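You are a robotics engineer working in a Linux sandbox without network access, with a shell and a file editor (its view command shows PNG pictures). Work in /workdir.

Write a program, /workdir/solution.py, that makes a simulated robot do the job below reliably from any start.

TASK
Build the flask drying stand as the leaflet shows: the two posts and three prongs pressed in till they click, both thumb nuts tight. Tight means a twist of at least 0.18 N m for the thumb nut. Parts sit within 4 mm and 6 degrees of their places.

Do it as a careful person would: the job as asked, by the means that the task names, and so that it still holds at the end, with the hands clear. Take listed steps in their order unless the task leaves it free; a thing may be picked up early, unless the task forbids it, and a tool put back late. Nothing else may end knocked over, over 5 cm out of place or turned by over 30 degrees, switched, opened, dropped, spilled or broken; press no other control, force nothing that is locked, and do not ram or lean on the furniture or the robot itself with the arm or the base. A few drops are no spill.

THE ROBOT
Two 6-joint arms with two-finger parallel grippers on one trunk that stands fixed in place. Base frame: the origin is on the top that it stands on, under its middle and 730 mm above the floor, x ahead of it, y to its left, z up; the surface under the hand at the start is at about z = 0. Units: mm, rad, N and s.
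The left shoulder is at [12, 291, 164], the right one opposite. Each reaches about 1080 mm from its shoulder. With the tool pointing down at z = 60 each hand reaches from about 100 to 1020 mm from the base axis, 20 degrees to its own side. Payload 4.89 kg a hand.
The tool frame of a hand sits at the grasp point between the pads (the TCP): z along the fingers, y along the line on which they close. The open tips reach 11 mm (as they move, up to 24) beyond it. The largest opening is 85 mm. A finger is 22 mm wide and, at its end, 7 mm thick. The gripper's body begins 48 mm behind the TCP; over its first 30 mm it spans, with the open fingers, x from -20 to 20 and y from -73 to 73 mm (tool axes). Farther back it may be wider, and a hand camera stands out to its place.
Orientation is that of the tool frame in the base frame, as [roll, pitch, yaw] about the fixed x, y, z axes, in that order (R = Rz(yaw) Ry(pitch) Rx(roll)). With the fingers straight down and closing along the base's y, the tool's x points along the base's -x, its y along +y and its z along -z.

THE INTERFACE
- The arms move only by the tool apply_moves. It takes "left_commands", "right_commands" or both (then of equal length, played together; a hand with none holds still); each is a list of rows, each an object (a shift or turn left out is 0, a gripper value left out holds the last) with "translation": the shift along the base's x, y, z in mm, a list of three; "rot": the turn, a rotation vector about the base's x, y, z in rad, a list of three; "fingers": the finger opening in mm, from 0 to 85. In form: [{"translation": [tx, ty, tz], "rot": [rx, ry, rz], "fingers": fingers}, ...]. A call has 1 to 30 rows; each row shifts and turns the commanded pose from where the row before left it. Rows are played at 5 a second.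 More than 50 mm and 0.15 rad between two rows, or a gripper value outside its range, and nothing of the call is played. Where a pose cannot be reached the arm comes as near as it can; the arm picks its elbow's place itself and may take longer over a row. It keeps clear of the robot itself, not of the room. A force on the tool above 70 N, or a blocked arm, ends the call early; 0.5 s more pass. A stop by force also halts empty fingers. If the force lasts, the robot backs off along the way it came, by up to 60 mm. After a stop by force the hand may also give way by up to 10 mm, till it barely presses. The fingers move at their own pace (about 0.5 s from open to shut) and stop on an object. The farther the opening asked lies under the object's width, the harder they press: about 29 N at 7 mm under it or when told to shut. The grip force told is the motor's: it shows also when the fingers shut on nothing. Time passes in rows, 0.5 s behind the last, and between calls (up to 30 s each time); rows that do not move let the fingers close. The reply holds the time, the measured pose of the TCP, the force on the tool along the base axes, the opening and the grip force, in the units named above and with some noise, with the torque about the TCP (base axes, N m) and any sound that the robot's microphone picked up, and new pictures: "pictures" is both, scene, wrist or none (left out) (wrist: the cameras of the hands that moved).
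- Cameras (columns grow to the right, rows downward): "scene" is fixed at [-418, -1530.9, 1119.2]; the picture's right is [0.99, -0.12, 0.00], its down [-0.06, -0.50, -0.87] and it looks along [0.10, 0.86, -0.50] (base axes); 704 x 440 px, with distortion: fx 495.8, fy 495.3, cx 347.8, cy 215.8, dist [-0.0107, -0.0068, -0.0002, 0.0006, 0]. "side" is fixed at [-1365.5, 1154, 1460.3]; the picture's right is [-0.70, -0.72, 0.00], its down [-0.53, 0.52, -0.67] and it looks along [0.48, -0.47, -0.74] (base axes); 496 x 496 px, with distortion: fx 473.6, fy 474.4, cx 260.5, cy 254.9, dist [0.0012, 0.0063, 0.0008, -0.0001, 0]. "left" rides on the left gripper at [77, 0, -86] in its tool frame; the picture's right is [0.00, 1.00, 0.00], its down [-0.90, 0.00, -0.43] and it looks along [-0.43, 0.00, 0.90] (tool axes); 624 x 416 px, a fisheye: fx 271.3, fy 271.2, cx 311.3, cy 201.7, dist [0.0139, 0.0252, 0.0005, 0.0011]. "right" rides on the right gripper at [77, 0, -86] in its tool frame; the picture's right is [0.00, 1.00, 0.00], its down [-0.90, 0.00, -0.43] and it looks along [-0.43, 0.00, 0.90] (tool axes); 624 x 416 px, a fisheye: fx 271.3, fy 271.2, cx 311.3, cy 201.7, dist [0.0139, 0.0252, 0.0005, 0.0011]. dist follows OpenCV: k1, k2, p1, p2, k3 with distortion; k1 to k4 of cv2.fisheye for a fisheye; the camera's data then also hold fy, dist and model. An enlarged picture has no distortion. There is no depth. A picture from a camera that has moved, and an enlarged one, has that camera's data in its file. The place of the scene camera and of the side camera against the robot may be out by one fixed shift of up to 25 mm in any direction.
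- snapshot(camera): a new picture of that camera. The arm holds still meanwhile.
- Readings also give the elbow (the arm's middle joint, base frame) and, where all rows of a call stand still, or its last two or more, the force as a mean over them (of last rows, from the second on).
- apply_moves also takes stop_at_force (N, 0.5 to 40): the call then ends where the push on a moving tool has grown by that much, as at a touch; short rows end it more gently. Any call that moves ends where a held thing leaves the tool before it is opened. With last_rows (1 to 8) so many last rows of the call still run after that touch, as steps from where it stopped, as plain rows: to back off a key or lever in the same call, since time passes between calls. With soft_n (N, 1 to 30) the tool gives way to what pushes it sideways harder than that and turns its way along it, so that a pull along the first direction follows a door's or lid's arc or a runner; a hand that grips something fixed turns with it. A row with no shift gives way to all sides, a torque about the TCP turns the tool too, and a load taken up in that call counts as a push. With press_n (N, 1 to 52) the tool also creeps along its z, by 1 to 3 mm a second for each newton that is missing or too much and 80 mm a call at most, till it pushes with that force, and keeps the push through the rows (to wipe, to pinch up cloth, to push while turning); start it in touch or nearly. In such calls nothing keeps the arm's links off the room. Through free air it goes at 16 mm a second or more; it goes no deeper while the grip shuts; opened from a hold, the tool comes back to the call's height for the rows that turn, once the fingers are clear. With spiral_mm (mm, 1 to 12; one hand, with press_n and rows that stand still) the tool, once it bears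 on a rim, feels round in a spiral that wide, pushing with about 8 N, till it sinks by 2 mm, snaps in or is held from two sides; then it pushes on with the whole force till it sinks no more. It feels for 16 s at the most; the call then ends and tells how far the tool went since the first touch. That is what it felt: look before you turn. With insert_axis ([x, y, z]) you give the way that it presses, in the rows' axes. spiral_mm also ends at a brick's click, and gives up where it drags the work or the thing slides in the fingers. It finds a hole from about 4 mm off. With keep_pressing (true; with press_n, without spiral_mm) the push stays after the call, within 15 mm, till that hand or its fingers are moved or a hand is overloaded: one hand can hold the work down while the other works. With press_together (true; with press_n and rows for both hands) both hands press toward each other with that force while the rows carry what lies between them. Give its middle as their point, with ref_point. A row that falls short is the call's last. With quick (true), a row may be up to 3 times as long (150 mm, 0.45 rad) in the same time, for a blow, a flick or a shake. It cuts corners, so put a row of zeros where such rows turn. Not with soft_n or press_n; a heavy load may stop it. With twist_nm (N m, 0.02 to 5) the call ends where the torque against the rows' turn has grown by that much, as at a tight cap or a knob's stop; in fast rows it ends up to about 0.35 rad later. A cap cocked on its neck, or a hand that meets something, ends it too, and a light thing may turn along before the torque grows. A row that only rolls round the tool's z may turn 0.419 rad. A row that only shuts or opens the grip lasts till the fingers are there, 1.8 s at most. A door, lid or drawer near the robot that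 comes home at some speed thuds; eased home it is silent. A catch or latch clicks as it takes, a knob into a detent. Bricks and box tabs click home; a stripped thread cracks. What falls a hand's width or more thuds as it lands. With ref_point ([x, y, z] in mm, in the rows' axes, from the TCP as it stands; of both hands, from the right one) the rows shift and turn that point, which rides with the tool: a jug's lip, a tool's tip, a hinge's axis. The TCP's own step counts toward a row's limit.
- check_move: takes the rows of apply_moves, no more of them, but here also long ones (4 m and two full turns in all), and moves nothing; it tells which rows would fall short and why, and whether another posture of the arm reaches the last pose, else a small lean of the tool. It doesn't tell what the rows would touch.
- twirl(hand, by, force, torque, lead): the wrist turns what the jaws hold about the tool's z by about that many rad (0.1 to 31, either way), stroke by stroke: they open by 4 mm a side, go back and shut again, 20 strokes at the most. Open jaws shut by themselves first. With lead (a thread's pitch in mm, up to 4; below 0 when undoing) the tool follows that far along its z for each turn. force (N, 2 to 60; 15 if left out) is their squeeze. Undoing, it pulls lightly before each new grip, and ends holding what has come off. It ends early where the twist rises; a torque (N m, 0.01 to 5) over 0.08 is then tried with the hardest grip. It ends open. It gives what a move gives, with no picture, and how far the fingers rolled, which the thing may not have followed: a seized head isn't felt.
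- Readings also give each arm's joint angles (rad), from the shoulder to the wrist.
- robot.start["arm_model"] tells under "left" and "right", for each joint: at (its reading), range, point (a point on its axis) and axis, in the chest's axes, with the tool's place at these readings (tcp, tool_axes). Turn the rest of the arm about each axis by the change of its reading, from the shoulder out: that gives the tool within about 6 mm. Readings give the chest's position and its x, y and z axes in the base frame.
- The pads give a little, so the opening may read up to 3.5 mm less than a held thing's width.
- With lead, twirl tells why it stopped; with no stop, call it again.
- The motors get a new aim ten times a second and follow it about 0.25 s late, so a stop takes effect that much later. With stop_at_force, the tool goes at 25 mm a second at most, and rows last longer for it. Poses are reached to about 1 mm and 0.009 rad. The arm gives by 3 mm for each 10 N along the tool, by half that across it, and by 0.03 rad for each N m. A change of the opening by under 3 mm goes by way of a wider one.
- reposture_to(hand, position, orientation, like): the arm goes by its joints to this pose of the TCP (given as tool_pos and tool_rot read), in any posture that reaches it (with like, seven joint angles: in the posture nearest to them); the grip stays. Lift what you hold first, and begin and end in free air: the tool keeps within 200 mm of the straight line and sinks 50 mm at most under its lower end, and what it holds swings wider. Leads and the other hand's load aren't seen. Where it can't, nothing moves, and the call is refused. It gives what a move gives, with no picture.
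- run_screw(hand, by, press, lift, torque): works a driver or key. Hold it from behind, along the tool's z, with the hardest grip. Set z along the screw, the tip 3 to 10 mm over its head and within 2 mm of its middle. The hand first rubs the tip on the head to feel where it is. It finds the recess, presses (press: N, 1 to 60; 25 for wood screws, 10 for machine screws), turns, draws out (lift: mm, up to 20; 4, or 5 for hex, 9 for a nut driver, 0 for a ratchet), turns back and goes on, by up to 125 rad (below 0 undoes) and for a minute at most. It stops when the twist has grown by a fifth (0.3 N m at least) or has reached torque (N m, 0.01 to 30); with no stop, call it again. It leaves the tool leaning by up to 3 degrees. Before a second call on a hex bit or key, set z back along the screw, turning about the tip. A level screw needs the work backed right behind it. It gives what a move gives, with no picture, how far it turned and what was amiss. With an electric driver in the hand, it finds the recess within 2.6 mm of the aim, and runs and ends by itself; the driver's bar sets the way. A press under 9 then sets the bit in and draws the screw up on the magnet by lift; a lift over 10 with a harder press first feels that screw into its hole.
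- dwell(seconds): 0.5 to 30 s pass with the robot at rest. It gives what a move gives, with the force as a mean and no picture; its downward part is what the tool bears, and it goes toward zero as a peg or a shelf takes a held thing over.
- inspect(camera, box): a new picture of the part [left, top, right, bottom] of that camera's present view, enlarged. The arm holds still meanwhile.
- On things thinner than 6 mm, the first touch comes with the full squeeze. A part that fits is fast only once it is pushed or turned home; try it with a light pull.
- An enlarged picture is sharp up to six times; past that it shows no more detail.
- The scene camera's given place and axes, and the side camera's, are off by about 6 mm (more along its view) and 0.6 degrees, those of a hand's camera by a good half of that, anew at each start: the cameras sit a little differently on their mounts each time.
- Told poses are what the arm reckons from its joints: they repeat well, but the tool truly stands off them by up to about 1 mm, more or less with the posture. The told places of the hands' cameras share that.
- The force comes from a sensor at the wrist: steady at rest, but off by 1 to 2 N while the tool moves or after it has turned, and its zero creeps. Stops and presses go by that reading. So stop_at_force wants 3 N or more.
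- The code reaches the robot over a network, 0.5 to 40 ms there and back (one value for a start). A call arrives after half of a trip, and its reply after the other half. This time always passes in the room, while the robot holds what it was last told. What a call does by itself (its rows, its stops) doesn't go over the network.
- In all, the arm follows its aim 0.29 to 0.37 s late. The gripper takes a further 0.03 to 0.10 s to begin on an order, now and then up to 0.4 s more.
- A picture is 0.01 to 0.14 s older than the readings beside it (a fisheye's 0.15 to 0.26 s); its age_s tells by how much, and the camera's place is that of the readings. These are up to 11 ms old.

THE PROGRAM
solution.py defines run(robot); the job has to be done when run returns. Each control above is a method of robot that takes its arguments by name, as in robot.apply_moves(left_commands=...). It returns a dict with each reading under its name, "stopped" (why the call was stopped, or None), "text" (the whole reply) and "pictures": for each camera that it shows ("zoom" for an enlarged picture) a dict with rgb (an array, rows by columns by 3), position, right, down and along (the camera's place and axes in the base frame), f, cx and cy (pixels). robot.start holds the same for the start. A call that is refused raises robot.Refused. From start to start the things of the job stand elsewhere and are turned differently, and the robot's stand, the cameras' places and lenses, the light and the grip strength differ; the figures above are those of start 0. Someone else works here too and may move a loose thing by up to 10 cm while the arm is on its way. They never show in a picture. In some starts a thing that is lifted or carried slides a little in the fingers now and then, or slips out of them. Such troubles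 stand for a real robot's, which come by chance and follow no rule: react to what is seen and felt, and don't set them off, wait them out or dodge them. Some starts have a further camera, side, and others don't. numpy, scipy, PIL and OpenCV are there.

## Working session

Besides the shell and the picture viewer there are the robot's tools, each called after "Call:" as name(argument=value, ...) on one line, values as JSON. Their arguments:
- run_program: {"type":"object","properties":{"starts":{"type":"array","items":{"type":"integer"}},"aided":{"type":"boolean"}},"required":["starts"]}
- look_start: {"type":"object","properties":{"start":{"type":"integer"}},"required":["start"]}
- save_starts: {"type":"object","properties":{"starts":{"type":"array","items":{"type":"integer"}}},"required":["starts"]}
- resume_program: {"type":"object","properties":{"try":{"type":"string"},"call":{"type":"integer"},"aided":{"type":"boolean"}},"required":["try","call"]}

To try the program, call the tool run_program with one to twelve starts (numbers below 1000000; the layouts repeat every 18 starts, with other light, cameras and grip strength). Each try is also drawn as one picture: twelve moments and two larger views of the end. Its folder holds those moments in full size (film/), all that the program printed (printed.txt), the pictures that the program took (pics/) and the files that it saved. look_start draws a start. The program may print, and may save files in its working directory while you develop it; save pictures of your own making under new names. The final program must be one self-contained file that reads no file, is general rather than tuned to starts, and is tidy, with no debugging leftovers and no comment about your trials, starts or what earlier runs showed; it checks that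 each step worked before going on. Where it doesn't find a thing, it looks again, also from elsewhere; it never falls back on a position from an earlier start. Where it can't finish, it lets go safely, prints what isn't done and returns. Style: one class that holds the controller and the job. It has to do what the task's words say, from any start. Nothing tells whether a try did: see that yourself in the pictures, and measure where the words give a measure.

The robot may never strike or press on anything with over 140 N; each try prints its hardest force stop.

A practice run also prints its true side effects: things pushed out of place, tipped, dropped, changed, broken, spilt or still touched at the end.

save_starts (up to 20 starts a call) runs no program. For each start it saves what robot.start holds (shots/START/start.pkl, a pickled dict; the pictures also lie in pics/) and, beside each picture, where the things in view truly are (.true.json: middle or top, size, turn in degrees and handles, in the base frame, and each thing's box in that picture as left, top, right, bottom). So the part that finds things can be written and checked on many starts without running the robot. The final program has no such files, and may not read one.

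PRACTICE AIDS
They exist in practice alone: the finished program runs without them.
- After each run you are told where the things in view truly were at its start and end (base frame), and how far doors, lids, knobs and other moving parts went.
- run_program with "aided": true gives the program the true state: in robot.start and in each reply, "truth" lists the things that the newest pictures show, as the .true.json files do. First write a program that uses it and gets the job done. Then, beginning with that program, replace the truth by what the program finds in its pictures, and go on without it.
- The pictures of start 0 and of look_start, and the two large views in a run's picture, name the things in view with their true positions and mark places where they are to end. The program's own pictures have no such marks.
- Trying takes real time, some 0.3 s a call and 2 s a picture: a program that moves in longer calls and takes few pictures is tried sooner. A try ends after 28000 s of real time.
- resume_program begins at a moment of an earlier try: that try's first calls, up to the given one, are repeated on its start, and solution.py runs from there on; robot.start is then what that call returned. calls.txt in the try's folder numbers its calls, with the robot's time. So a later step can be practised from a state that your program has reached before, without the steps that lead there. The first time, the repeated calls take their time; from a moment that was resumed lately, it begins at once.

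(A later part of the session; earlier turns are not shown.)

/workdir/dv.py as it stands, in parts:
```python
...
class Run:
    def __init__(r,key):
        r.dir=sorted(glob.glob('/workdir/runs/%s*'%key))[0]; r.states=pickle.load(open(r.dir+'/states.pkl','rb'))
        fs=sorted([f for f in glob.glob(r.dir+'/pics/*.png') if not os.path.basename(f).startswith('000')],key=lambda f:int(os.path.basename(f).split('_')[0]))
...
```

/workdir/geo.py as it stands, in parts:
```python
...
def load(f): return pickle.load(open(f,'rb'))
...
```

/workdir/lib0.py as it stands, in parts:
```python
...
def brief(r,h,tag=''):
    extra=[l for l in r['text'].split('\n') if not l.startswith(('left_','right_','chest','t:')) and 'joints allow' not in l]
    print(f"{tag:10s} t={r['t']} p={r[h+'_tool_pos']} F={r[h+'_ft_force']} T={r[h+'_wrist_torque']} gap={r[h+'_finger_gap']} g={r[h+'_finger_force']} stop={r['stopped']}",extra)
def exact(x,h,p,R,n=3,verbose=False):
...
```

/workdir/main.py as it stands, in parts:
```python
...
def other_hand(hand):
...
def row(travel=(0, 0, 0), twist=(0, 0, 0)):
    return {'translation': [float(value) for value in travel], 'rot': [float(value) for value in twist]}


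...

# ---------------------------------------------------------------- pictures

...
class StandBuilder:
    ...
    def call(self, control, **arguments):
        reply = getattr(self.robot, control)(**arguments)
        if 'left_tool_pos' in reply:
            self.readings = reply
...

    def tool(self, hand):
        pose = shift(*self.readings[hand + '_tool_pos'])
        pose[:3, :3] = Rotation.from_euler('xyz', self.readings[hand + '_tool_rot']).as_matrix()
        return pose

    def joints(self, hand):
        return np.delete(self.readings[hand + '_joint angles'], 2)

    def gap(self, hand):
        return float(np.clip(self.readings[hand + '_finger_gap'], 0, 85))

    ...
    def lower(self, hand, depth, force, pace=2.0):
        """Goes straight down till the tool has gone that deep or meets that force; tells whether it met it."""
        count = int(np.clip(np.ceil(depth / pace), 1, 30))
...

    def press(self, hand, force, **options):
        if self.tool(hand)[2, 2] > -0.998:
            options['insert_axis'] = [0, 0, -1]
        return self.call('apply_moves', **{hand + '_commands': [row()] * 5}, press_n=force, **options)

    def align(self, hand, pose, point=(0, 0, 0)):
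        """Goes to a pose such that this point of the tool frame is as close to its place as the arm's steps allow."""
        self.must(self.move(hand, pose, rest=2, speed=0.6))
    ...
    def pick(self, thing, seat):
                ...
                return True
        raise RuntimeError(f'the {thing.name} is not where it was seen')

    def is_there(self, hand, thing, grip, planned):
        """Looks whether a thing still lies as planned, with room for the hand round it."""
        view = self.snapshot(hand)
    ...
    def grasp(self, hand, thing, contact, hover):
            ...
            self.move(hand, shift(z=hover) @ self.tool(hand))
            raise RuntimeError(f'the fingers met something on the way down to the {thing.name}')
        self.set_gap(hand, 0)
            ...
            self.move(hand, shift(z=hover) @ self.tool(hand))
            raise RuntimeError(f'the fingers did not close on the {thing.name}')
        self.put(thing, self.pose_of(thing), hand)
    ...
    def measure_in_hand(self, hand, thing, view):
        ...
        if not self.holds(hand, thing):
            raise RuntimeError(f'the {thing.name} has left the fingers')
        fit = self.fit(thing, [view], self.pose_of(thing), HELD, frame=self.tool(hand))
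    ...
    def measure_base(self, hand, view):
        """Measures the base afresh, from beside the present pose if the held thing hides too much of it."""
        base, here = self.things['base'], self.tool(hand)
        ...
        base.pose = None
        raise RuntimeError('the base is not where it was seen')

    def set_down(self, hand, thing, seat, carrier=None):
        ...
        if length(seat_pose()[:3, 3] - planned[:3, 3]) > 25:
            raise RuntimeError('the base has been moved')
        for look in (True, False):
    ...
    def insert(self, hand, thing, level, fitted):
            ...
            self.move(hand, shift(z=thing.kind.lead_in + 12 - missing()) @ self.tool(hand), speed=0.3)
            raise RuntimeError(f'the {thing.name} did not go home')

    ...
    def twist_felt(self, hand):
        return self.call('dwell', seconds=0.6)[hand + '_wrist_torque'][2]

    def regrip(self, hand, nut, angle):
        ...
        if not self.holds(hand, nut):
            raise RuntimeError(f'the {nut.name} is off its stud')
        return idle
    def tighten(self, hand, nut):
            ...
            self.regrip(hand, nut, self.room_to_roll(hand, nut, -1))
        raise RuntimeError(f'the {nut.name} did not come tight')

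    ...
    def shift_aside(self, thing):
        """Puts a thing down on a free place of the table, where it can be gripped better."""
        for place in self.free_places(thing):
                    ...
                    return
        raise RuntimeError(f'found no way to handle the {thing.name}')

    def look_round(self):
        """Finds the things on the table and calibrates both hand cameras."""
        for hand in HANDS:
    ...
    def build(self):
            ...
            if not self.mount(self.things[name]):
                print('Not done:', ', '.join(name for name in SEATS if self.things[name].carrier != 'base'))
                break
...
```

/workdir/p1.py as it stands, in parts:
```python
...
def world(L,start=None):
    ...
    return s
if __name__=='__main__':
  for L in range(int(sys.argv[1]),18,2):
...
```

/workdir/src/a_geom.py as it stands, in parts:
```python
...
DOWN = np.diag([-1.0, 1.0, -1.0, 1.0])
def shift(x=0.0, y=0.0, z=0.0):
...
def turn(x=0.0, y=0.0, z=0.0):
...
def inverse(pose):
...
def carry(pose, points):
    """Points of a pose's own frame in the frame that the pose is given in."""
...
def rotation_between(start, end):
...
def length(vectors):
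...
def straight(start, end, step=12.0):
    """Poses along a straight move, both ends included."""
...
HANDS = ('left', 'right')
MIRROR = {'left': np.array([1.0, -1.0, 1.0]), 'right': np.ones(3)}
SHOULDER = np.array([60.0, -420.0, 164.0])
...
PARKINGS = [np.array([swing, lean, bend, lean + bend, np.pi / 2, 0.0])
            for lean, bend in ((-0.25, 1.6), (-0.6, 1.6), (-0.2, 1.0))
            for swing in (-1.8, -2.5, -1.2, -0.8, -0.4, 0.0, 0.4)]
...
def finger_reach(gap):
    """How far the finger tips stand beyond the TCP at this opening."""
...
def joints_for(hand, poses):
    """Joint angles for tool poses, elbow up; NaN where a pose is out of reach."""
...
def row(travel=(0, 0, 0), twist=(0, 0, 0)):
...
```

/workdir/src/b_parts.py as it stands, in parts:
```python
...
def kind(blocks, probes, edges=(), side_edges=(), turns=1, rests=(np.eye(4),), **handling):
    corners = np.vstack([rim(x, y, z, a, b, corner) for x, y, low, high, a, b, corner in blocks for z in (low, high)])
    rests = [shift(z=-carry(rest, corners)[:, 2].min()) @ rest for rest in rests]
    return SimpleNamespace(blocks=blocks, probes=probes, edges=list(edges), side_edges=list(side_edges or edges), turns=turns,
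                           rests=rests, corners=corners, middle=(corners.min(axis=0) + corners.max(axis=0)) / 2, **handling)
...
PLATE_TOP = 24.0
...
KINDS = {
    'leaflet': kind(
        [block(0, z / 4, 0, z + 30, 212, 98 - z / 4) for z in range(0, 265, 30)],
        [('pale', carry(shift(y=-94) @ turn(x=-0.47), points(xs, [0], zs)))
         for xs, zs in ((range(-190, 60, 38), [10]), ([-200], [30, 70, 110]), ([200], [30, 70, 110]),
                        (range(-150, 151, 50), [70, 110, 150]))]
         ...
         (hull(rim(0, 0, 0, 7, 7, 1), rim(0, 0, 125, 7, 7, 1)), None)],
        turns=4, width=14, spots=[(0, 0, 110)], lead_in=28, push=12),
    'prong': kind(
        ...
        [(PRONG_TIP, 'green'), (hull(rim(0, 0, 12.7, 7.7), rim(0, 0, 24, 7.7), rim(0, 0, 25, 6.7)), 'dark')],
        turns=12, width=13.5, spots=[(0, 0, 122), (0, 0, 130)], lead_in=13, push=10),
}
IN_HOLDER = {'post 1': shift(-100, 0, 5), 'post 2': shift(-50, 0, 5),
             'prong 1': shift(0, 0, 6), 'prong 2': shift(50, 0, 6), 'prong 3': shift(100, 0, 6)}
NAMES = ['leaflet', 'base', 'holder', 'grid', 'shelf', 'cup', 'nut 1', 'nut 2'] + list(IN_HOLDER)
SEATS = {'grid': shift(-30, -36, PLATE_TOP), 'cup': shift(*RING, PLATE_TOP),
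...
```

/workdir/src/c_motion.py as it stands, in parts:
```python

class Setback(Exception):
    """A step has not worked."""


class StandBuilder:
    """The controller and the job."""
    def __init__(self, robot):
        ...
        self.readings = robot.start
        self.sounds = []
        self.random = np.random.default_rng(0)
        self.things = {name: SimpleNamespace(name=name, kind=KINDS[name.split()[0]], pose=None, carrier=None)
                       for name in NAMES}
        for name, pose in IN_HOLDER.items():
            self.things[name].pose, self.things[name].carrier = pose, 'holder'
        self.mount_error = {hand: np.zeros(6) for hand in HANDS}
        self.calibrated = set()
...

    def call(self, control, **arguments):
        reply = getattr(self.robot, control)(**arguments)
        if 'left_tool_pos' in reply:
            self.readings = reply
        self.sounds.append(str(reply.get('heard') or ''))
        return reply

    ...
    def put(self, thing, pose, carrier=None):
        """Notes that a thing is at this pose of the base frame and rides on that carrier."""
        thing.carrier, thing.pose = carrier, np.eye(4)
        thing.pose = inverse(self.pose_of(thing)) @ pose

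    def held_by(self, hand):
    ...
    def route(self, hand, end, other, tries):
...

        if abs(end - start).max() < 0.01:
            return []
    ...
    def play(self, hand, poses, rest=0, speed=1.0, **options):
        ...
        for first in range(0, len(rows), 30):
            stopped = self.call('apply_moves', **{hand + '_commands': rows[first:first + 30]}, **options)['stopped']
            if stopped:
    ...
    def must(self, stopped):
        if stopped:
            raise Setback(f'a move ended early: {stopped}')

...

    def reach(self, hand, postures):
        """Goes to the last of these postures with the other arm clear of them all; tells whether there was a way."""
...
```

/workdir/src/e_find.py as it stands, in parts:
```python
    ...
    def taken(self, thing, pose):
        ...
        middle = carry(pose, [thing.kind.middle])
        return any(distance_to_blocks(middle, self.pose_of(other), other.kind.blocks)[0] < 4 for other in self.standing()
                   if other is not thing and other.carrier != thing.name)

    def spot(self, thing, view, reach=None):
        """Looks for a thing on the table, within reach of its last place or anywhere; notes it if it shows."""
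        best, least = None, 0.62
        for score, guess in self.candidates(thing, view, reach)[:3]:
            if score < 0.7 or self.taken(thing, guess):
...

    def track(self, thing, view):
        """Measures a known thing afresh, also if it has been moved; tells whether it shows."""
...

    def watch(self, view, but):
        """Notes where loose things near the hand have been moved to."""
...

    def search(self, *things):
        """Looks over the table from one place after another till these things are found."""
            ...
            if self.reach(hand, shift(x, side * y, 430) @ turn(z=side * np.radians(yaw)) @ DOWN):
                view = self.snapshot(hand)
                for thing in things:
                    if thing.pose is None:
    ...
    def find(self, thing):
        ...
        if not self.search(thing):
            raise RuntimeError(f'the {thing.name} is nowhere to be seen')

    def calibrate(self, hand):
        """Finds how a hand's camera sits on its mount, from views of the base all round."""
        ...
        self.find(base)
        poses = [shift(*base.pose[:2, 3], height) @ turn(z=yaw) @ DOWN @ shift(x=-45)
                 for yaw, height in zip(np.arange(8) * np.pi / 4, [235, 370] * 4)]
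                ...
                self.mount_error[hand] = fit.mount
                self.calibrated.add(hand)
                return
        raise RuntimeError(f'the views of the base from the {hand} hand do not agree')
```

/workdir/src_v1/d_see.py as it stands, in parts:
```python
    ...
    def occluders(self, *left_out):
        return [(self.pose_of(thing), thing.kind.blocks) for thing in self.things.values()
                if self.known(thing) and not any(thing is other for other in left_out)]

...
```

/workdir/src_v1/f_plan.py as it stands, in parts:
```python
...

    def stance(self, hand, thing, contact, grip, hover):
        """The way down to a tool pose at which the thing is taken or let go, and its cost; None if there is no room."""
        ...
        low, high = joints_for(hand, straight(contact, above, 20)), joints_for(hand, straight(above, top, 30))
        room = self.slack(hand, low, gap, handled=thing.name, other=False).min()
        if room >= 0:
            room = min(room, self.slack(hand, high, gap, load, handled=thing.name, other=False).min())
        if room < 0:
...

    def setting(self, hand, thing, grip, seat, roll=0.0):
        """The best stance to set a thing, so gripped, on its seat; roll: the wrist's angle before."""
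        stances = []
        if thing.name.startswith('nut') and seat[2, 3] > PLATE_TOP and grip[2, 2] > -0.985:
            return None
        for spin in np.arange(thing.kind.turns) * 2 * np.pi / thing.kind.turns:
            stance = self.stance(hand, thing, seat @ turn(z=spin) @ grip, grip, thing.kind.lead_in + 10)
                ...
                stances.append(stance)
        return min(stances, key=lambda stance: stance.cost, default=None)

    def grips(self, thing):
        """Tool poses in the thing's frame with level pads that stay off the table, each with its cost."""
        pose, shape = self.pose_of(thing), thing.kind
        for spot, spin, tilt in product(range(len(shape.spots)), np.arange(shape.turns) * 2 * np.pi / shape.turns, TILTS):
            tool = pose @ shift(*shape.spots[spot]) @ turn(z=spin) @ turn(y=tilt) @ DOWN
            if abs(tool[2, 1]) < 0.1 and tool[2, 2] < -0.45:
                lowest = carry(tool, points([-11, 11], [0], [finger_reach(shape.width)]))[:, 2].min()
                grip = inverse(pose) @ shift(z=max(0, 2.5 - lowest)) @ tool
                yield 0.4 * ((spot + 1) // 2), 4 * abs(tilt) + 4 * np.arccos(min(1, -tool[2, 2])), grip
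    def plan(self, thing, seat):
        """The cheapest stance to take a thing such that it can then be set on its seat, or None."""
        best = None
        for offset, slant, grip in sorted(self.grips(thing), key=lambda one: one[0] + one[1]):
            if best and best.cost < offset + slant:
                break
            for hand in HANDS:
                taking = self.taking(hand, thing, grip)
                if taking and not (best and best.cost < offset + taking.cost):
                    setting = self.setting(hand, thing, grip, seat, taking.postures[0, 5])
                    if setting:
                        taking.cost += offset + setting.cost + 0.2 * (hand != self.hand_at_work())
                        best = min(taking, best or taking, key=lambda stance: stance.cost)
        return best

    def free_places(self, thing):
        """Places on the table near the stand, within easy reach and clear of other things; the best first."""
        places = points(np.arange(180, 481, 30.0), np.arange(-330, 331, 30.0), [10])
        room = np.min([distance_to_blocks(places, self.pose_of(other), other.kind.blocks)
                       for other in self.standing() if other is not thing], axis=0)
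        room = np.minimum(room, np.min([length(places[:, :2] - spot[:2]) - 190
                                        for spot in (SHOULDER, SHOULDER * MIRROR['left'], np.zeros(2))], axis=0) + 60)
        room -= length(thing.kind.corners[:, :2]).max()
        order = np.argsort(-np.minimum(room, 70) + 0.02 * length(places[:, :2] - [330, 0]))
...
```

```bash
cd /workdir && python3 - <<'E'
def sub(path,old,new):
    s=open(path).read(); assert s.count(old)>=1,(path,old); open(path,'w').write(s.replace(old,new))
c='src/c_motion.py'
sub(c,'''class Setback(Exception):
    """A step has not worked."""


''','')
sub(c,'raise Setback','raise RuntimeError')
sub(c,'.max() < 0.01:','.max() < 0.03:')
sub(c,'''kind=KINDS[name.split()[0]], pose=None, carrier=None)
                       for name in NAMES}''','''kind=KINDS[name.split()[0]], pose=None, carrier=None,
                                             found=False, done=False) for name in NAMES}''')
sub(c,'''            self.things[name].pose, self.things[name].carrier = pose, 'holder'
''','''            self.things[name].pose, self.things[name].carrier, self.things[name].found = pose, 'holder', True
''')
sub(c,'''        thing.carrier, thing.pose = carrier, np.eye(4)
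        thing.pose = inverse(self.pose_of(thing)) @ pose
''','''        thing.carrier, thing.pose, thing.found = carrier, np.eye(4), True
        thing.pose = inverse(self.pose_of(thing)) @ pose

    def lose(self, thing):
        """Notes that a thing has to be looked for again, first on the table under its last place."""
        pose = self.pose_of(thing)
        self.put(thing, shift(z=-carry(pose, thing.kind.corners)[:, 2].min()) @ pose)
        thing.found = thing.done = False
''')
sub('src/d_see.py','''                if self.known(thing) and not any(''','''                if self.known(thing) and thing.found and not any(''')

s=open('src/e_find.py').read()
s=s.replace('''for other in self.standing()
                   if other is not thing and other.carrier != thing.name)''','''for other in self.standing()
                   if other.found and other is not thing and other.carrier != thing.name)''')
a=s.index("    def track(self"); b=s.index("    def watch(self")
s=s[:a]+'''    def refit(self, thing, view, reach=np.inf):
        """Measures a thing that is within reach of where it is thought to be; tells whether it shows there."""
        pose = self.pose_of(thing)
        fit = self.fit(thing, [self.enlarge(view, self.outline(thing, pose))], pose)
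        shows = fit.seen > 0.25 and fit.quality > 0.62 and length((fit.pose - pose)[:3, 3]) < reach
        if shows:
            self.put(thing, fit.pose, thing.carrier)
        return shows

    def track(self, thing, view):
        """Measures a known thing afresh, also if it or its carrier has been moved; tells whether it shows."""
        if thing.carrier is None:
            return self.refit(thing, view) or self.spot(thing, view, 25) or self.spot(thing, view, 130)
        return self.refit(thing, view, 3) or (self.track(self.things[thing.carrier], view) and self.refit(thing, view))

'''+s[b:]
a=s.index("    def search(self"); b=s.index("    def calibrate(self")
s=s[:a]+'''    def views_over(self, hand, place, heights):
        """Postures, a turn apart all round, from which the hand's camera looks down on a place."""
        poses = np.array([shift(*place[:2], heights[index % len(heights)]) @ turn(z=index * np.pi / 4) @ DOWN @ shift(x=-45)
                          for index in range(8)])
        postures = [joints for joints in joints_for(hand, poses) if self.rooms(hand, joints, 85).min() > 0]
        return sorted(postures, key=lambda joints: abs(joints[5] - np.copysign(3, self.joints(hand)[5])))

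    def lookouts(self, things):
        """Hands and postures to look for things from: over their last places first, then over the whole table."""
        hands = sorted(HANDS, key=lambda hand: hand != self.hand_at_work())
        for thing in things:
            if thing.pose is not None:
                views = [(hand, joints) for hand in hands for joints in self.views_over(hand, thing.pose[:3, 3], [330])[::3]]
                yield from views[:3]
        for places, hand in product((LOOKOUTS[:2], LOOKOUTS[2:]), hands):
            for x, y, yaw in places:
                side = MIRROR[hand][1]
                yield hand, joints_for(hand, shift(x, side * y, 430) @ turn(z=side * np.radians(yaw)) @ DOWN)[0]

    def search(self, *things):
        """Looks over the table from one place after another till these things are found; tells whether they are."""
        for hand, joints in self.lookouts([thing for thing in things if not thing.found]):
            if all(thing.found for thing in things):
                break
            if self.reach(hand, [joints]):
                view = self.snapshot(hand)
                for thing in things:
                    if not thing.found:
                        self.spot(thing, view)
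        return all(thing.found for thing in things)

    def find(self, thing):
        """Makes sure that there is a place to go to for a thing."""
        if thing.carrier == 'holder' and not self.search(self.things['holder']):
            self.lose(thing)
        if not self.search(thing):
            raise RuntimeError(f'the {thing.name} is nowhere to be seen')

'''+s[b:]
a=s.index("        poses = [shift(*base.pose[:2, 3], height)"); b=s.index("                view = self.snapshot(hand)\n                score")
s=s[:a]+'''        postures = self.views_over(hand, base.pose[:3, 3], [235, 370])
        for index in np.unique(np.linspace(0, len(postures) - 1, min(5, len(postures))).round()).astype(int):
            if self.reach(hand, [postures[index]]):
'''+s[b:]
s=s.replace('''                self.calibrated.add(hand)
                return
        raise RuntimeError''','''                self.calibrated.add(hand)
                return
        self.lose(base)
        raise RuntimeError''')
open('src/e_find.py','w').write(s)

s=open('src/f_plan.py').read()
a=s.index("    def reach(self"); b=s.index("    def stance(self")
s=s[:a]+s[b:]
s=s.replace("self.slack(hand, low, gap, handled=thing.name, other=False).min()","self.rooms(hand, low, gap, handled=thing.name).min()")
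s=s.replace("self.slack(hand, high, gap, load, handled=thing.name, other=False).min()","self.rooms(hand, high, gap, load, handled=thing.name).min()")
s=s.replace('''    def setting(self, hand, thing, grip, seat, roll=0.0):
        """The best stance to set a thing, so gripped, on its seat; roll: the wrist's angle before."""
        stances = []
        if thing.name.startswith('nut') and seat[2, 3] > PLATE_TOP and grip[2, 2] > -0.985:
            return None
''','''    def settings(self, hand, thing, grip, seat, roll):
        """The stances to set a thing, so gripped, on its seat, the best first; roll: the wrist's angle before."""
        stances = []
        if thing.kind is KINDS['nut'] and seat[2, 3] > PLATE_TOP and grip[2, 2] > -0.995:
            return []
''')
s=s.replace("        return min(stances, key=lambda stance: stance.cost, default=None)\n","        return sorted(stances, key=lambda stance: stance.cost)\n")
s=s.replace('''        pose, shape = self.pose_of(thing), thing.kind
        for spot''','''        pose, shape = self.pose_of(thing), thing.kind
        floor = carry(pose, shape.corners)[:, 2].min() + 2.5
        for spot''').replace("max(0, 2.5 - lowest)","max(0, floor - lowest)").replace("that stay off the table","that stay off what it rests on")
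a=s.index("        best = None\n        for offset, slant"); b=s.index("    def free_places")
s=s[:a]+'''        best = None
        for offset, slant, grip in sorted(self.grips(thing), key=lambda one: one[0] + one[1]):
            if best and best.cost < offset + slant:
                break
            for hand in HANDS:
                taking = self.taking(hand, thing, grip)
                if taking is None or (best and best.cost < offset + taking.cost):
                    continue
                for setting in self.settings(hand, thing, grip, seat, taking.postures[0, 5])[:1]:
                    taking.cost += offset + setting.cost + 0.2 * (hand != self.hand_at_work())
                    if best is None or taking.cost < best.cost:
                        taking.ways = self.ways_to(hand, taking.postures)
                        best = best if taking.ways is None else taking
        return best

'''+s[b:]
s=s.replace('''        room = np.minimum(room, np.min([length(places[:, :2] - spot[:2]) - 190
                                        for spot in (SHOULDER, SHOULDER * MIRROR['left'], np.zeros(2))], axis=0) + 60)
''','''        for spot, radius in ((SHOULDER, 200), (SHOULDER * MIRROR['left'], 200), (np.zeros(2), 130)):
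            room = np.minimum(room, length(places[:, :2] - spot[:2]) - radius)
''')
open('src/f_plan.py','w').write(s)
E
cat > src/g_job.py <<'E'

    # ------------------------------------------------------------ handling

    def holds(self, hand, thing):
        return -4.5 < self.gap(hand) - thing.kind.width < 2.5

    def lower(self, hand, depth, force, pace=2.0):
        """Goes straight down till the tool has gone that deep or meets that force; tells whether it met it."""
        count = int(np.clip(np.ceil(depth / pace), 1, 30))
        rows = [row((0, 0, -depth / count))] * count
        return bool(self.call('apply_moves', **{hand + '_commands': rows}, stop_at_force=force)['stopped'])

    def lift(self, hand, height):
        self.must(self.move(hand, shift(z=height) @ self.tool(hand), speed=0.4))

    def press(self, hand, force, **options):
        if self.tool(hand)[2, 2] > -0.998:
            options['insert_axis'] = [0, 0, -1]
        self.call('apply_moves', **{hand + '_commands': [row()] * 5}, press_n=force, **options)

    def align(self, hand, pose, point=(0, 0, 0)):
        """Goes to a pose such that this point of the tool frame is as close to its place as the arm's steps allow."""
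        self.must(self.move(hand, pose, rest=2, speed=0.6))
        for _ in range(3):
            twist = np.round(rotation_between(self.tool(hand), pose) / (1.15 * TURN_STEP)) * TURN_STEP
            turned = shift(*self.tool(hand)[:3, 3]) @ turn(*twist) @ shift(*-self.tool(hand)[:3, 3]) @ self.tool(hand)
            travel = np.round((carry(pose, point) - carry(turned, point)) / (1.1 * SHIFT_STEP)) * SHIFT_STEP
            if not (travel[:2].any() or abs(travel[2]) > 1.5 or twist.any()):
                break
            self.must(self.call('apply_moves', **{hand + '_commands': [row(travel, twist), row(), row()]})['stopped'])

    def pick(self, thing, seat):
        """Grips a thing such that it can go onto this seat; tells whether there was a way."""
        for _ in range(4):
            for hand in HANDS:
                self.rise(hand)
            self.find(thing)
            stance = self.plan(thing, seat)
            if stance is None:
                return False
            hand, planned = stance.hand, self.pose_of(thing)
            self.follow(stance.ways)
            self.set_gap(hand, thing.kind.width + OPENING)
            if self.is_there(hand, thing, stance.grip, planned):
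                self.must(self.move(hand, self.pose_of(thing) @ inverse(planned) @ stance.above, rest=2, speed=0.6))
                if self.is_there(hand, thing, stance.grip, planned):
                    self.grasp(hand, thing, self.pose_of(thing) @ stance.grip, stance.above[2, 3] - stance.contact[2, 3])
                    return True
        raise RuntimeError(f'the {thing.name} is not where it was seen')

    def is_there(self, hand, thing, grip, planned):
        """Looks whether a thing still lies as planned, with room for the hand round it."""
        view = self.snapshot(hand)
        if not self.track(thing, view):
            gone = thing.carrier == 'holder' and not self.track(self.things['holder'], view)
            self.lose(self.things['holder'] if gone else thing)
            return False
        self.watch(view, self.things.get(thing.carrier, thing))
        pose = self.pose_of(thing)
        if thing.kind.turns > 4 and abs(pose[2, 2]) > 0.9:
            self.put(thing, shift(*(pose - planned)[:3, 3]) @ planned, thing.carrier)
        off = length(carry(self.pose_of(thing), thing.kind.corners) - carry(planned, thing.kind.corners)).max()
        return off < 15 and self.taking(hand, thing, grip) is not None

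    def grasp(self, hand, thing, contact, hover):
        """Comes down round a thing, grips it and, unless it is on its seat already, lifts it clear."""
        seated = thing.carrier == 'base'
        self.align(hand, shift(z=hover) @ contact)
        if self.lower(hand, self.tool(hand)[2, 3] - contact[2, 3], 7, pace=4):
            self.lift(hand, hover)
            raise RuntimeError(f'the fingers met something on the way down to the {thing.name}')
        self.set_gap(hand, 0)
        if not self.holds(hand, thing):
            self.set_gap(hand, thing.kind.width + OPENING)
            self.lift(hand, hover)
            raise RuntimeError(f'the fingers did not close on the {thing.name}')
        self.put(thing, self.pose_of(thing), hand)
        thing.pose[1, 3] -= carry(thing.pose, thing.kind.spots[0])[1]
        if not seated:
            self.lift(hand, hover)
            self.rise(hand)

    def measure_in_hand(self, hand, thing, view):
        """Measures how a thing sits between the pads, also if it has slid down."""
        if not self.holds(hand, thing):
            raise RuntimeError(f'the {thing.name} has left the fingers')
        best, least = self.pose_of(thing), 0.55
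        for slide in (0, 7, 14, 21, 28):
            fit = self.fit(thing, [view], shift(z=-slide) @ self.pose_of(thing), HELD, frame=self.tool(hand))
            if fit.quality > least:
                best, least = fit.pose, fit.quality + 0.06
            if least > 0.86:
                break
            least = max(least, 0.66)
        self.put(thing, best, hand)

    def measure_base(self, hand, view):
        """Measures the base afresh, from beside the present pose if the held thing hides too much of it."""
        base, here = self.things['base'], self.tool(hand)
        for aside in (None, shift(y=85), shift(y=-85), shift(x=-90), shift(x=90)):
            if aside is not None:
                if self.slack(hand, straight(here, here @ aside)).min() < 0:
                    continue
                self.must(self.move(hand, here @ aside, rest=2))
                view = self.snapshot(hand)
            found = self.share_in_sight(base, view) > 0.3 and self.track(base, view)
            if aside is not None:
                self.must(self.move(hand, here))
            if found:
                return
        self.lose(base)
        raise RuntimeError('the base is not where it was seen')

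    def bring(self, hand, thing, seat, carrier=None):
        """Carries the held thing to just above a seat, given in the carrier's frame if any; tells whether there was a way."""
        def seat_pose():
            return seat if carrier is None else self.things[carrier].pose @ seat

        self.find(self.things['base'])
        planned = seat_pose()
        stances = self.settings(hand, thing, inverse(thing.pose), planned, self.joints(hand)[5])
        stance = next((stance for stance in stances[:4] if self.reach(hand, stance.postures)), None)
        if stance is None:
            return False
        view = self.snapshot(hand)
        self.measure_in_hand(hand, thing, view)
        if carrier:
            self.measure_base(hand, view)
        if length(seat_pose()[:3, 3] - planned[:3, 3]) > 25:
            raise RuntimeError('the base has been moved')
        self.align(hand, shift(z=thing.kind.lead_in + 12) @ seat_pose() @ stance.spin @ inverse(thing.pose), thing.pose[:3, 3])
        view = self.snapshot(hand)
        self.measure_in_hand(hand, thing, view)
        if carrier and self.share_in_sight(self.things[carrier], view) > 0.3:
            self.track(self.things[carrier], view)
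        self.align(hand, shift(z=thing.kind.lead_in + 6) @ seat_pose() @ stance.spin @ inverse(thing.pose), thing.pose[:3, 3])
        return True

    def insert(self, hand, thing):
        """Lowers the held thing onto its seat, feeling for the way in if it catches, and presses it home."""
        seat = self.things['base'].pose @ SEATS[thing.name]
        level = seat[2, 3] + THREAD * (thing.kind is KINDS['nut'])
        before = self.catches

        def missing():
            return self.pose_of(thing)[2, 3] - level

        def home():
            return self.catches > before if thing.name in IN_HOLDER else missing() < 2.5

        self.lower(hand, missing() + 3, 4.5)
        self.press(hand, thing.kind.push)
        if not home():
            self.press(hand, max(8, thing.kind.push), spiral_mm=4)
            self.lower(hand, missing() + 3, 4.5)
            self.press(hand, thing.kind.push)
        if not (self.holds(hand, thing) and home()):
            self.lift(hand, thing.kind.lead_in + 12 - missing())
            raise RuntimeError(f'the {thing.name} did not go home')
        yaw, step = rotation_between(seat, self.pose_of(thing))[2], 2 * np.pi / thing.kind.turns
        self.put(thing, seat @ turn(z=round(yaw / step) * step), 'base')

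    def let_go(self, hand, thing):
        self.set_gap(hand, thing.kind.width + OPENING)
        top = carry(self.pose_of(thing), thing.kind.corners)[:, 2].max()
        self.lift(hand, max(20, top + 10 - self.lowest(self.tool(hand), self.gap(hand))))

    def shift_aside(self, thing):
        """Puts a thing down on a free place of the table, where it can be gripped better."""
        for place in self.free_places(thing):
            if thing.carrier in HANDS or self.pick(thing, place):
                hand = thing.carrier
                if self.bring(hand, thing, place):
                    self.lower(hand, thing.kind.lead_in + 12, 4.5)
                    self.put(thing, self.pose_of(thing))
                    self.let_go(hand, thing)
                    return
        raise RuntimeError(f'found no way to handle the {thing.name}')

    # ------------------------------------------------------------ the thumb nuts

    def roll(self, hand, angle, before=(), pace=0.4, sink=0.0, **options):
        """Plays these rows, then turns the hand clockwise seen from above; gives the stop and the torque at rest."""
        count = max(1, int(np.ceil(abs(angle) / pace)))
        rows = [*before, *[row((0, 0, -sink / count), (0, 0, -angle / count))] * count, row(), row(), row()]
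        reply = self.call('apply_moves', **{hand + '_commands': rows}, **options)
        return reply['stopped'], reply[hand + '_wrist_torque'][2]

    def room_to_roll(self, hand, nut, way, most=STROKE):
        """How far the hand can roll this way round the nut."""
        angle = 0.0
        while angle < most and self.slack(hand, self.tool(hand) @ turn(z=way * (angle + 0.25)), nut.name)[0] > -2:
            angle += 0.2
        return angle

    def twist_home(self, hand, nut, idle):
        """Twists a gripped nut on in small steps and opens; tells whether it has borne the twist of a tight nut."""
        room, torque = self.room_to_roll(hand, nut, 1, 1.6), idle
        while room > 0.05 and torque - idle < TWIST_AIM - 0.02:
            angle = min(room, np.clip((TWIST_AIM - torque + idle) / 0.6, 0.06, 0.3))
            stopped, torque = self.roll(hand, angle, pace=0.08)
            self.must(stopped)
            room -= angle
        return torque - self.roll(hand, 0, [{'fingers': nut.kind.width + 10}])[1] > TIGHT

    def tighten(self, hand, nut):
        """Runs the gripped nut down its stud stroke by stroke and twists it tight; ends with the fingers open."""
        place = carry(self.pose_of(nut), [0, 0, finger_reach(nut.kind.width) + 5])
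        stopped, _ = self.roll(hand, self.room_to_roll(hand, nut, 1), twist_nm=0.15)
        for _ in range(40):
            self.must(self.roll(hand, -self.room_to_roll(hand, nut, -1), [{'fingers': nut.kind.width + 10}])[0])
            mend = np.round((place - self.tool(hand)[:3, 3]) / (1.1 * SHIFT_STEP)) * SHIFT_STEP
            grip = [row(mend), row(), {'fingers': 0}]
            if stopped:
                idle = self.readings[hand + '_wrist_torque'][2]
                self.must(self.roll(hand, 0, grip, sink=SHIFT_STEP)[0])
                if self.holds(hand, nut) and self.twist_home(hand, nut, idle):
                    return
                stopped = None
            else:
                stopped, _ = self.roll(hand, self.room_to_roll(hand, nut, 1), grip, sink=SHIFT_STEP, twist_nm=0.15)
            if self.gap(hand) < nut.kind.width - 4.5:
                self.lose(nut)
                raise RuntimeError(f'the {nut.name} is off its stud')
        raise RuntimeError(f'the {nut.name} did not come tight')

    def push_home(self, hand, thing):
        """Presses on top of a part with the shut finger tips, from just above it; tells whether it stands as low as it should."""
        top = carry(self.pose_of(thing), thing.kind.corners)[:, 2].max() + finger_reach(0)
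        self.set_gap(hand, 0)
        self.lower(hand, self.tool(hand)[2, 3] - top + 3, 4.5)
        self.press(hand, 12)
        low = abs(self.tool(hand)[2, 3] - top) < 3
        self.lift(hand, 15)
        return low

    # ------------------------------------------------------------ the job

    def sits(self, hand, thing):
        """Looks whether a part that has been let go sits on its seat."""
        self.rise(hand)
        view = self.snapshot(hand)
        if self.share_in_sight(self.things['base'], view) > 0.3:
            self.refit(self.things['base'], view)
        pose = self.pose_of(thing)
        fit = self.fit(thing, [self.enlarge(view, self.outline(thing, pose))], pose, [2, 2, 2, 0.02, 0.02, 0.02])
        return fit.quality > 0.5 and length((fit.pose - pose)[:3, 3]) < 4

    def install(self, thing):
        """One go at a part: takes it, brings it to its seat, fixes it there and looks; tells whether it is in."""
        base, seat = self.things['base'], SEATS[thing.name]
        self.find(base)
        if thing.carrier not in HANDS and not self.pick(thing, base.pose @ seat):
            self.shift_aside(thing)
            return False
        hand = thing.carrier
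        if length((self.pose_of(thing) - base.pose @ seat)[:3, 3]) > 10 and not self.bring(hand, thing, seat, 'base'):
            self.shift_aside(thing)
            return False
        self.insert(hand, thing)
        if thing.kind is KINDS['nut']:
            self.tighten(hand, thing)
        self.let_go(hand, thing)
        if thing.kind is KINDS['nut'] and not self.push_home(hand, thing):
            raise RuntimeError(f'the {thing.name} is not down on the shelf')
        if not self.sits(hand, thing):
            self.lose(thing)
            raise RuntimeError(f'the {thing.name} does not show on its seat')
        thing.done = True
        return True

    def recover(self):
        """Notes what has left the fingers, and opens empty hands before they are moved again."""
        for hand in HANDS:
            thing = self.held_by(hand)
            if thing and not self.holds(hand, thing):
                self.lose(thing)
            if self.held_by(hand) is None and self.readings[hand + '_finger_force'] > 2:
                self.set_gap(hand, min(85, self.gap(hand) + OPENING))

    def persist(self, step, *arguments):
        """Tries a step again and again, with a fresh start after each setback; tells whether it has worked."""
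        for _ in range(ATTEMPTS):
            try:
                if step(*arguments):
                    return True
            except (RuntimeError, self.robot.Refused) as setback:
                print(f'Setback: {setback}')
                self.recover()
        return False

    def look_round(self):
        """Finds the things on the table and calibrates both hand cameras."""
        for hand in HANDS:
            self.must(self.move(hand, shift(z=430 - self.tool(hand)[2, 3]) @ self.tool(hand)))
        self.search(*[self.things[name] for name in NAMES[:3]])
        for hand in sorted(set(HANDS) - self.calibrated, key=lambda hand: hand != self.hand_at_work()):
            self.calibrate(hand)
        self.search(*self.things.values())
        return True

    def build(self):
        if self.persist(self.look_round):
            for name in SEATS:
                if not self.persist(self.install, self.things[name]):
                    break
        left = [name for name in SEATS if not self.things[name].done]
        print('Not done: ' + ', '.join(left) if left else 'The stand is built.')


def run(robot):
    StandBuilder(robot).build()
E
python3 - <<'E'
def sub(path,old,new):
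    s=open(path).read(); assert s.count(old)>=1,(path,old); open(path,'w').write(s.replace(old,new))
c='/workdir/src/c_motion.py'
sub(c,"        self.sounds = []\n","        self.catches = 0\n")
sub(c,"""        self.sounds.append(str(reply.get('heard') or ''))
""","""        heard = str(reply.get('heard') or '')
        self.catches += heard.count('snap') - heard.count('pop')
""")
sub(c,'''    def call(self, control, **arguments):
''','''    def call(self, control, **arguments):
        """Works a control; keeps the readings, and count of the catches that were heard to snap in or pop out."""
''')
E
grep -h "HEARD" runs/016_start3/log.txt | sed -E 's/.*HEARD//' | tr -d '\n' | cut -c1-600; echo; grep -h "heard" runs/012*/printed.txt | head -3
```

```text
 snap snap pop snap pop snap pop snap pop snap pop snap pop snap pop snap pop snap pop snap pop snap pop snap pop snap pop snap pop snap pop snap pop snap pop snap pop snap pop snap pop snap pop snap pop snap pop snap pop snap pop snap pop snap pop snap pop snap pop snap pop snap pop snap pop snap pop pop thud snap right joints allow a turn about the tool's z of: [3.84, -2.269] the right tool went since the first touch: [-2.0, 0.9, -14.3]
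```

```bash
cd /workdir && python3 - <<'E'
def sub(path,old,new):
    s=open(path).read(); assert s.count(old)==1,(path,old); open(path,'w').write(s.replace(old,new))
p='src/g_job.py'; s=open(p).read()
a=s.index("    def push_home(self"); b=s.index("    def sits(self")
s=s[:a]+'''    # ------------------------------------------------------------ the job

    def push_home(self, thing):
        """Presses on top of a part with the shut finger tips; tells whether it stands as low as it should."""
        first, pose = self.hand_at_work(), self.pose_of(thing)
        top = carry(pose, [0, 0, thing.kind.corners[:, 2].max() + finger_reach(0)])
        self.rise(first)
        yaw = np.arctan2(-self.tool(first)[1, 0], -self.tool(first)[0, 0])
        for hand, spin in product((first, other_hand(first)), (0, 1, -1, 2, -2, 3)):
            contact = shift(*top) @ turn(z=yaw + spin) @ DOWN
            stance = self.stance(hand, thing, contact, inverse(pose) @ contact, 10)
            if stance and self.reach(hand, stance.postures):
                self.set_gap(hand, 0)
                self.align(hand, stance.above)
                self.lower(hand, 13, 4.5)
                self.press(hand, 12)
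                height = self.tool(hand)[2, 3] - top[2]
                self.lift(hand, 20)
                self.set_gap(hand, thing.kind.width + OPENING)
                return abs(height) < 3
        raise RuntimeError(f'found no way to press on the {thing.name}')

    def mend_catches(self):
        """Presses the pegs home again while a catch that was heard to pop out has not snapped back in."""
        pegs = [name for name in IN_HOLDER if self.things[name].carrier == 'base']
        for name in reversed(pegs):
            if self.catches < len(pegs):
                cap = self.things[name.replace('post', 'nut')]
                self.push_home(cap if cap.carrier == 'base' else self.things[name])
        return True

'''+s[b:]
s=s.replace("not self.push_home(hand, thing)","not self.push_home(thing)")
a=s.index("    def recover(self"); b=s.index("    def look_round(self")
s=s[:a]+'''    def recover(self):
        """Notes what has left the fingers; opens empty hands and takes them up."""
        for hand in HANDS:
            thing = self.held_by(hand)
            if thing and not self.holds(hand, thing):
                self.lose(thing)
            if self.held_by(hand) is None:
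                if self.readings[hand + '_finger_force'] > 2:
                    self.set_gap(hand, min(85, self.gap(hand) + OPENING))
                self.rise(hand)

    def persist(self, step, *arguments):
        """Tries a step, with a fresh start after each setback; tells whether it has worked."""
        for _ in range(ATTEMPTS):
            try:
                self.recover()
                if step(*arguments):
                    return True
            except (RuntimeError, self.robot.Refused) as setback:
                print(f'Setback: {setback}')
        return False

    def stand_back(self):
        """Puts down what a hand still holds, and takes both arms clear of the stand."""
        for hand in HANDS:
            if self.held_by(hand):
                self.shift_aside(self.held_by(hand))
        hand = self.hand_at_work()
        self.rise(hand)
        any(self.reach(hand, [parked]) for parked in PARKINGS[2:6])
        return True

'''+s[b:]
s=s.replace('''                if not self.persist(self.install, self.things[name]):
                    break
''','''                if not (self.persist(self.install, self.things[name]) and self.persist(self.mend_catches)):
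                    break
        self.persist(self.stand_back)
''')
open(p,'w').write(s)
sub('src/e_find.py','''        best, least = None, 0.62
''','''        if reach is None and self.on_seat(thing, view):
            return True
        best, least = None, 0.62
''')
sub('src/e_find.py','''    def spot(self''','''    def on_seat(self, thing, view):
        """Looks whether a lost part has come to rest on its own seat; notes it if so."""
        if thing.pose is None or thing.name not in SEATS:
            return False
        last, seat = thing.pose, self.things['base'].pose @ SEATS[thing.name]
        if length((last - seat)[:2, 3]) < 40:
            self.put(thing, seat, 'base')
            if self.refit(thing, view, 5):
                return True
            thing.pose, thing.carrier, thing.found = last, None, False
        return False

    def spot(self''')
sub('src/b_parts.py','''    rests = [shift(z=-carry(rest, corners)[:, 2].min()) @ rest for rest in rests]
''','''    rests = [shift(z=rest[2, 3] - carry(rest, corners)[:, 2].min() + rest[2, 3]) @ rest for rest in rests]
''')
sub('src/b_parts.py','''shift(z=rest[2, 3] - carry(rest, corners)[:, 2].min() + rest[2, 3]) @ rest''','''shift(z=rest[2, 3] - carry(rest, corners)[:, 2].min()) @ rest''')
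sub('src/b_parts.py',"turns=4, width=14,","turns=4, rests=[shift(z=5)], width=14,")
sub('src/b_parts.py',"turns=12, width=13.5,","turns=12, rests=[shift(z=6)], width=13.5,")
E
cat > tail.py <<'E'


# ======== development tracing
import pickle, time, copy, traceback
_TN={'leaflet':'drying stand leaflet','base':'drying stand base','holder':'peg holder','grid':'draining grid','shelf':'slotted shelf','cup':'brush cup','nut':'thumb nut','post':'square post','prong':'flask prong'}
np.set_printoptions(suppress=True,precision=2,linewidth=250)
class Traced(StandBuilder):
    def __init__(s,robot):
        s.log=open('log.txt','w'); s.n=0; s.depth=0; s.states={}; s.truth=[]; s.marks={}
        super().__init__(robot)
    def say(s,*a): print(' '*s.depth+' '.join(str(x) for x in a),file=s.log,flush=True)
    def state(s):
        return dict(readings={a:b for a,b in s.readings.items() if a not in('pictures','arm_model','text')},things={n:(None if t.pose is None else t.pose.copy(),t.carrier) for n,t in s.things.items()},flags={n:(t.found,t.done) for n,t in s.things.items()},catches=s.catches,mount=copy.deepcopy(s.mount_error),colour=dict(s.table_colour))
    def call(s,control,**k):
        if control in('snapshot','inspect'): s.states[s.n+1]=dict(s.state(),control=control,args=k)
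        try: r=super().call(control,**k)
        except Exception as e:
            s.say('#REFUSED',control,e); raise
        s.n+=1
        h=k.get('hand') or k.get('camera') or ('left' if 'left_commands' in k else 'right')
        if control in('snapshot','inspect'):
            s.states[s.n]['truth']=r.get('truth')
            s.say('#%d'%s.n,control,h,k.get('box',''),('HEARD '+r['heard']) if r.get('heard') else '')
            if control=='snapshot' and r.get('truth'): s.truth=r['truth']
        else:
            o={a:b for a,b in k.items() if not a.endswith('commands') and a!='hand'}; rows=k.get(h+'_commands',[])
            s.say('#%d'%s.n,'t%.0f'%r['t'],control if control!='apply_moves' else 'mv%d'%len(rows),h[0],o or '',r[h+'_tool_pos'],'F',r[h+'_ft_force'],'Tz',r[h+'_wrist_torque'][2],'g',r[h+'_finger_gap'],('STOP '+r['stopped'][:110]) if r['stopped'] else '',('HEARD '+r['heard']) if r.get('heard') else '',*[l[:150] for l in r['text'].split('\n') if 'since the first touch' in l])
        return r
    def err(s,thing):
        if not s.known(thing): return 'unknown'
        P=s.pose_of(thing); c=carry(P,thing.kind.middle); out='at %s yaw %.1f tilt %.1f'%(c.round(1),np.degrees(np.arctan2(P[1,0],P[0,0])),np.degrees(np.arccos(np.clip(P[2,2],-1,1))))
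        tr=[t for t in s.truth if t['name']==_TN[thing.name.split()[0]]]
        if tr:
            t=min(tr,key=lambda t:length(c-t['centre'])); out+=' | TRUE d %s yaw %s tilt %s'%((c-t['centre']).round(1),t['yaw'],t.get('tilt'))
        return out
def _wrap(name):
    f=getattr(StandBuilder,name)
    def g(s,*a,**k):
        th=[x for x in a if hasattr(x,'kind')]; t0=time.process_time()
        quiet=name in('fit','plan','candidates','twist_home','room_to_roll')
        if name=='install': s.marks[s.n]=s.state()
        if not quiet: s.say('>',name,*[x.name for x in th],*[x for x in a if isinstance(x,(str,int))]); s.depth+=1
        try: r=f(s,*a,**k)
        except Exception as e:
            if not quiet: s.depth-=1
            s.say('< EXC',name,repr(e)[:200]); raise
        if not quiet: s.depth-=1
        if name=='fit': s.say('fit',th[0].name,'q %.2f seen %.2f'%(r.quality,r.seen),'moved',(r.pose-a[2])[:3,3],(1000*rotation_between(a[2],r.pose)).round(0),('mount %s'%r.mount) if 'mount' in k else '')
        elif name=='candidates':
            if len(a)<3 or a[2]!=12 or r[0][0]<0.75: s.say('cand',th[0].name,a[2:],[(round(x[0],2),*x[1][:2,3].round().tolist()) for x in r[:3]])
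        elif name=='plan': s.say('plan',th[0].name,r and (r.hand,r.contact[:3,3].round(),'tilt %.0f'%np.degrees(np.arccos(min(1,-r.contact[2,2]))),'cost %.1f'%r.cost),'%.1fs'%(time.process_time()-t0))
        elif name in('track','spot','measure_in_hand'): s.say('<',name,r,s.err(th[0]),('inhand %s pitch %.1f'%(th[0].pose[:3,3],np.degrees(np.arctan2(th[0].pose[0,2],-th[0].pose[2,2])))) if th[0].carrier in HANDS else '')
        elif r is not None and not r: s.say('<',name,r)
        return r
    setattr(Traced,name,g)
for _n in 'fit plan candidates track spot measure_in_hand calibrate pick grasp bring insert tighten twist_home push_home install shift_aside measure_base sits lose stand_back'.split():
    if hasattr(StandBuilder,_n): _wrap(_n)
RESUME=None
def run(robot):
    s=Traced(robot)
    try:
        if RESUME:
            st=pickle.loads(RESUME); s.mount_error=st['mount']; s.table_colour=st['colour']; s.calibrated=set(HANDS); s.catches=st['catches']
            for n,t in s.things.items(): (t.pose,t.carrier),(t.found,t.done)=st['things'][n],st['flags'][n]
            s.look_round=lambda:True; _i=s.install; s.install=lambda t:t.done or _i(t)
        s.build()
    except Exception: s.say(traceback.format_exc()); print(traceback.format_exc()[-600:])
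    finally: pickle.dump(s.states,open('states.pkl','wb')); pickle.dump(s.marks,open('marks.pkl','wb'))
E
cat > mk.sh <<'E'
#!/bin/bash
# mk.sh [final | resume RUN CALL] ; extra.py (if there) is appended to dev builds
cd /workdir; cat src/*.py > main.py
if [ "$1" = final ]; then cp main.py solution.py; else cat main.py tail.py > solution.py; [ -f extra.py ] && cat extra.py >> solution.py; fi
if [ "$1" = resume ]; then python3 -c "
import pickle,glob
m=pickle.load(open(glob.glob('runs/$2*')[0]+'/marks.pkl','rb')); print('RESUME=%r'%pickle.dumps(m[$3]))" >> solution.py; fi
python3 -m py_compile solution.py && wc -l solution.py
E
cat > fk.py <<'E'
from p1 import *
class Fake:
    class Refused(Exception): pass
    def __init__(f,start): f.start={k:v for k,v in start.items() if k!='pictures'}; f.r=dict(f.start); f.rows=0
    def apply_moves(f,left_commands=None,right_commands=None,**k):
        r=f.r=dict(f.r); r['stopped']=None
        for h,rows in(('left',left_commands),('right',right_commands)):
            if not rows: continue
            T=shift(*r[h+'_tool_pos']); T[:3,:3]=Rotation.from_euler('xyz',r[h+'_tool_rot']).as_matrix()
            for w in rows:
                f.rows+=1; T[:3,3]+=w.get('translation',0); T[:3,:3]=turn(*w.get('rot',[0,0,0]))[:3,:3]@T[:3,:3]
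                if 'fingers' in w: r[h+'_finger_gap']=w['fingers']
            q=joints_for(h,T)[0]
            if not np.isfinite(q).all(): r['stopped']='unreachable'; continue
            r[h+'_tool_pos']=T[:3,3]; r[h+'_tool_rot']=Rotation.from_matrix(T[:3,:3]).as_euler('xyz'); r[h+'_joint angles']=np.insert(q,2,0)
        return r
HOLD={6:(425,-330,-95),11:(305,-446,-109),12:(290,-190,-90),5:(323,-235,-91)}
def fake(L):
    s=world(L); s.robot=Fake(s.readings)
    import glob
    for d in glob.glob('runs/016_start%d'%L):
        st=pickle.load(open(d+'/states.pkl','rb')); k=sorted(st)[30]; s.things['holder'].pose=st[k]['things']['holder'][0]
    for t in s.things.values(): t.found=t.pose is not None
    for h in HANDS: s.move(h,shift(z=430-s.tool(h)[2,3])@s.tool(h))
    return s
def play(s,L,verbose=True):
    out=[]
    for h in HANDS:
        n=sum(s.reach(h,[q]) for q in s.views_over(h,s.things['base'].pose[:3,3],[235,370]))
        if n<5: out.append('calib %s %d'%(h,n))
    for name,seat in SEATS.items():
        th=s.things[name]; S=s.things['base'].pose@seat
        if th.pose is not None:
          for goal in [S]+s.free_places(th):
            p=s.plan(th,goal)
            if p: break
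          if p is None: out.append(name+' NO PLAN')
          else:
            h=p.hand; s.follow(p.ways); tl=np.degrees(np.arccos(min(1,-p.contact[2,2])))
            if tl>1 or goal is not S: out.append('%s %s t%.0f%s'%(name,h[0],tl,'' if goal is S else ' aside'))
            s.set_gap(h,th.kind.width); s.move(h,p.contact); s.put(th,s.pose_of(th),h); s.move(h,p.above); s.rise(h)
            if not any(s.reach(h,q.postures) for q in s.settings(h,th,inverse(th.pose),goal,s.joints(h)[5])[:4]): out.append(name+' NO SET')
            s.set_gap(h,th.kind.width+OPENING)
        th.pose=seat; th.carrier='base'
    s.stand_back()
    return out
if __name__=='__main__':
  for L in range(int(sys.argv[1]),18,2):
    s=fake(L); t=time.time(); out=play(s,L)
    print(L,out,'rows',s.robot.rows,'%.0fs'%(time.time()-t),s.joints('left')[:3],s.joints('right')[:3])
E
sed -i 's/        s.mount_error=st\[.mount.\]/        for k,t in s.things.items(): t.found=st["flags"][k][0] if "flags" in st else t.pose is not None\n&/' dv.py
(python3 fk.py 0 > p1_0.txt 2>&1 & python3 fk.py 1 > p1_1.txt 2>&1; wait); cat p1_0.txt p1_1.txt
```

```text
0 [] rows 904 6s [-1.8  -0.25  1.6 ] [-1.2  -0.25  1.6 ]
2 ['nut 1 r t30 aside', 'prong 3 l t15'] rows 965 10s [-1.2  -0.25  1.6 ] [-1.8  -0.25  1.6 ]
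4 ['cup l t15'] rows 903 6s [-1.8  -0.25  1.6 ] [-1.2  -0.25  1.6 ]
6 [] rows 1010 7s [-1.8  -0.25  1.6 ] [-1.2  -0.25  1.6 ]
8 [] rows 906 6s [-1.8  -0.25  1.6 ] [-1.2  -0.25  1.6 ]
10 ['nut 1 l t15 aside'] rows 905 6s [-1.2  -0.25  1.6 ] [-2.5 -0.2  1. ]
12 ['nut 1 l t15 aside'] rows 1025 13s [-1.2  -0.25  1.6 ] [-2.5  -0.25  1.6 ]
14 [] rows 897 6s [-1.8  -0.25  1.6 ] [-1.2  -0.25  1.6 ]
16 [] rows 888 6s [-1.8  -0.25  1.6 ] [-1.2  -0.25  1.6 ]
1 [] rows 901 7s [-1.8  -0.25  1.6 ] [-1.2  -0.25  1.6 ]
3 [] rows 923 8s [-1.8  -0.25  1.6 ] [-1.2  -0.25  1.6 ]
5 [] rows 886 8s [-1.8  -0.25  1.6 ] [-1.2  -0.25  1.6 ]
7 [] rows 892 7s [-1.2  -0.25  1.6 ] [-1.8  -0.25  1.6 ]
9 ['nut 2 l t15 aside'] rows 904 8s [-1.2  -0.25  1.6 ] [-1.8  -0.25  1.6 ]
11 ['nut 1 l t15 aside'] rows 919 4s [-1.8  -0.25  1.6 ] [-1.2  -0.25  1.6 ]
13 [] rows 864 7s [-1.8  -0.25  1.6 ] [-1.2  -0.25  1.6 ]
15 ['grid l t15'] rows 896 6s [ 0.   -0.25  1.6 ] [-1.8  -0.25  1.6 ]
17 [] rows 849 6s [-1.8  -0.25  1.6 ] [-1.2  -0.25  1.6 ]
```

```bash
cd /workdir && ./mk.sh
```

```text
1572 solution.py
```

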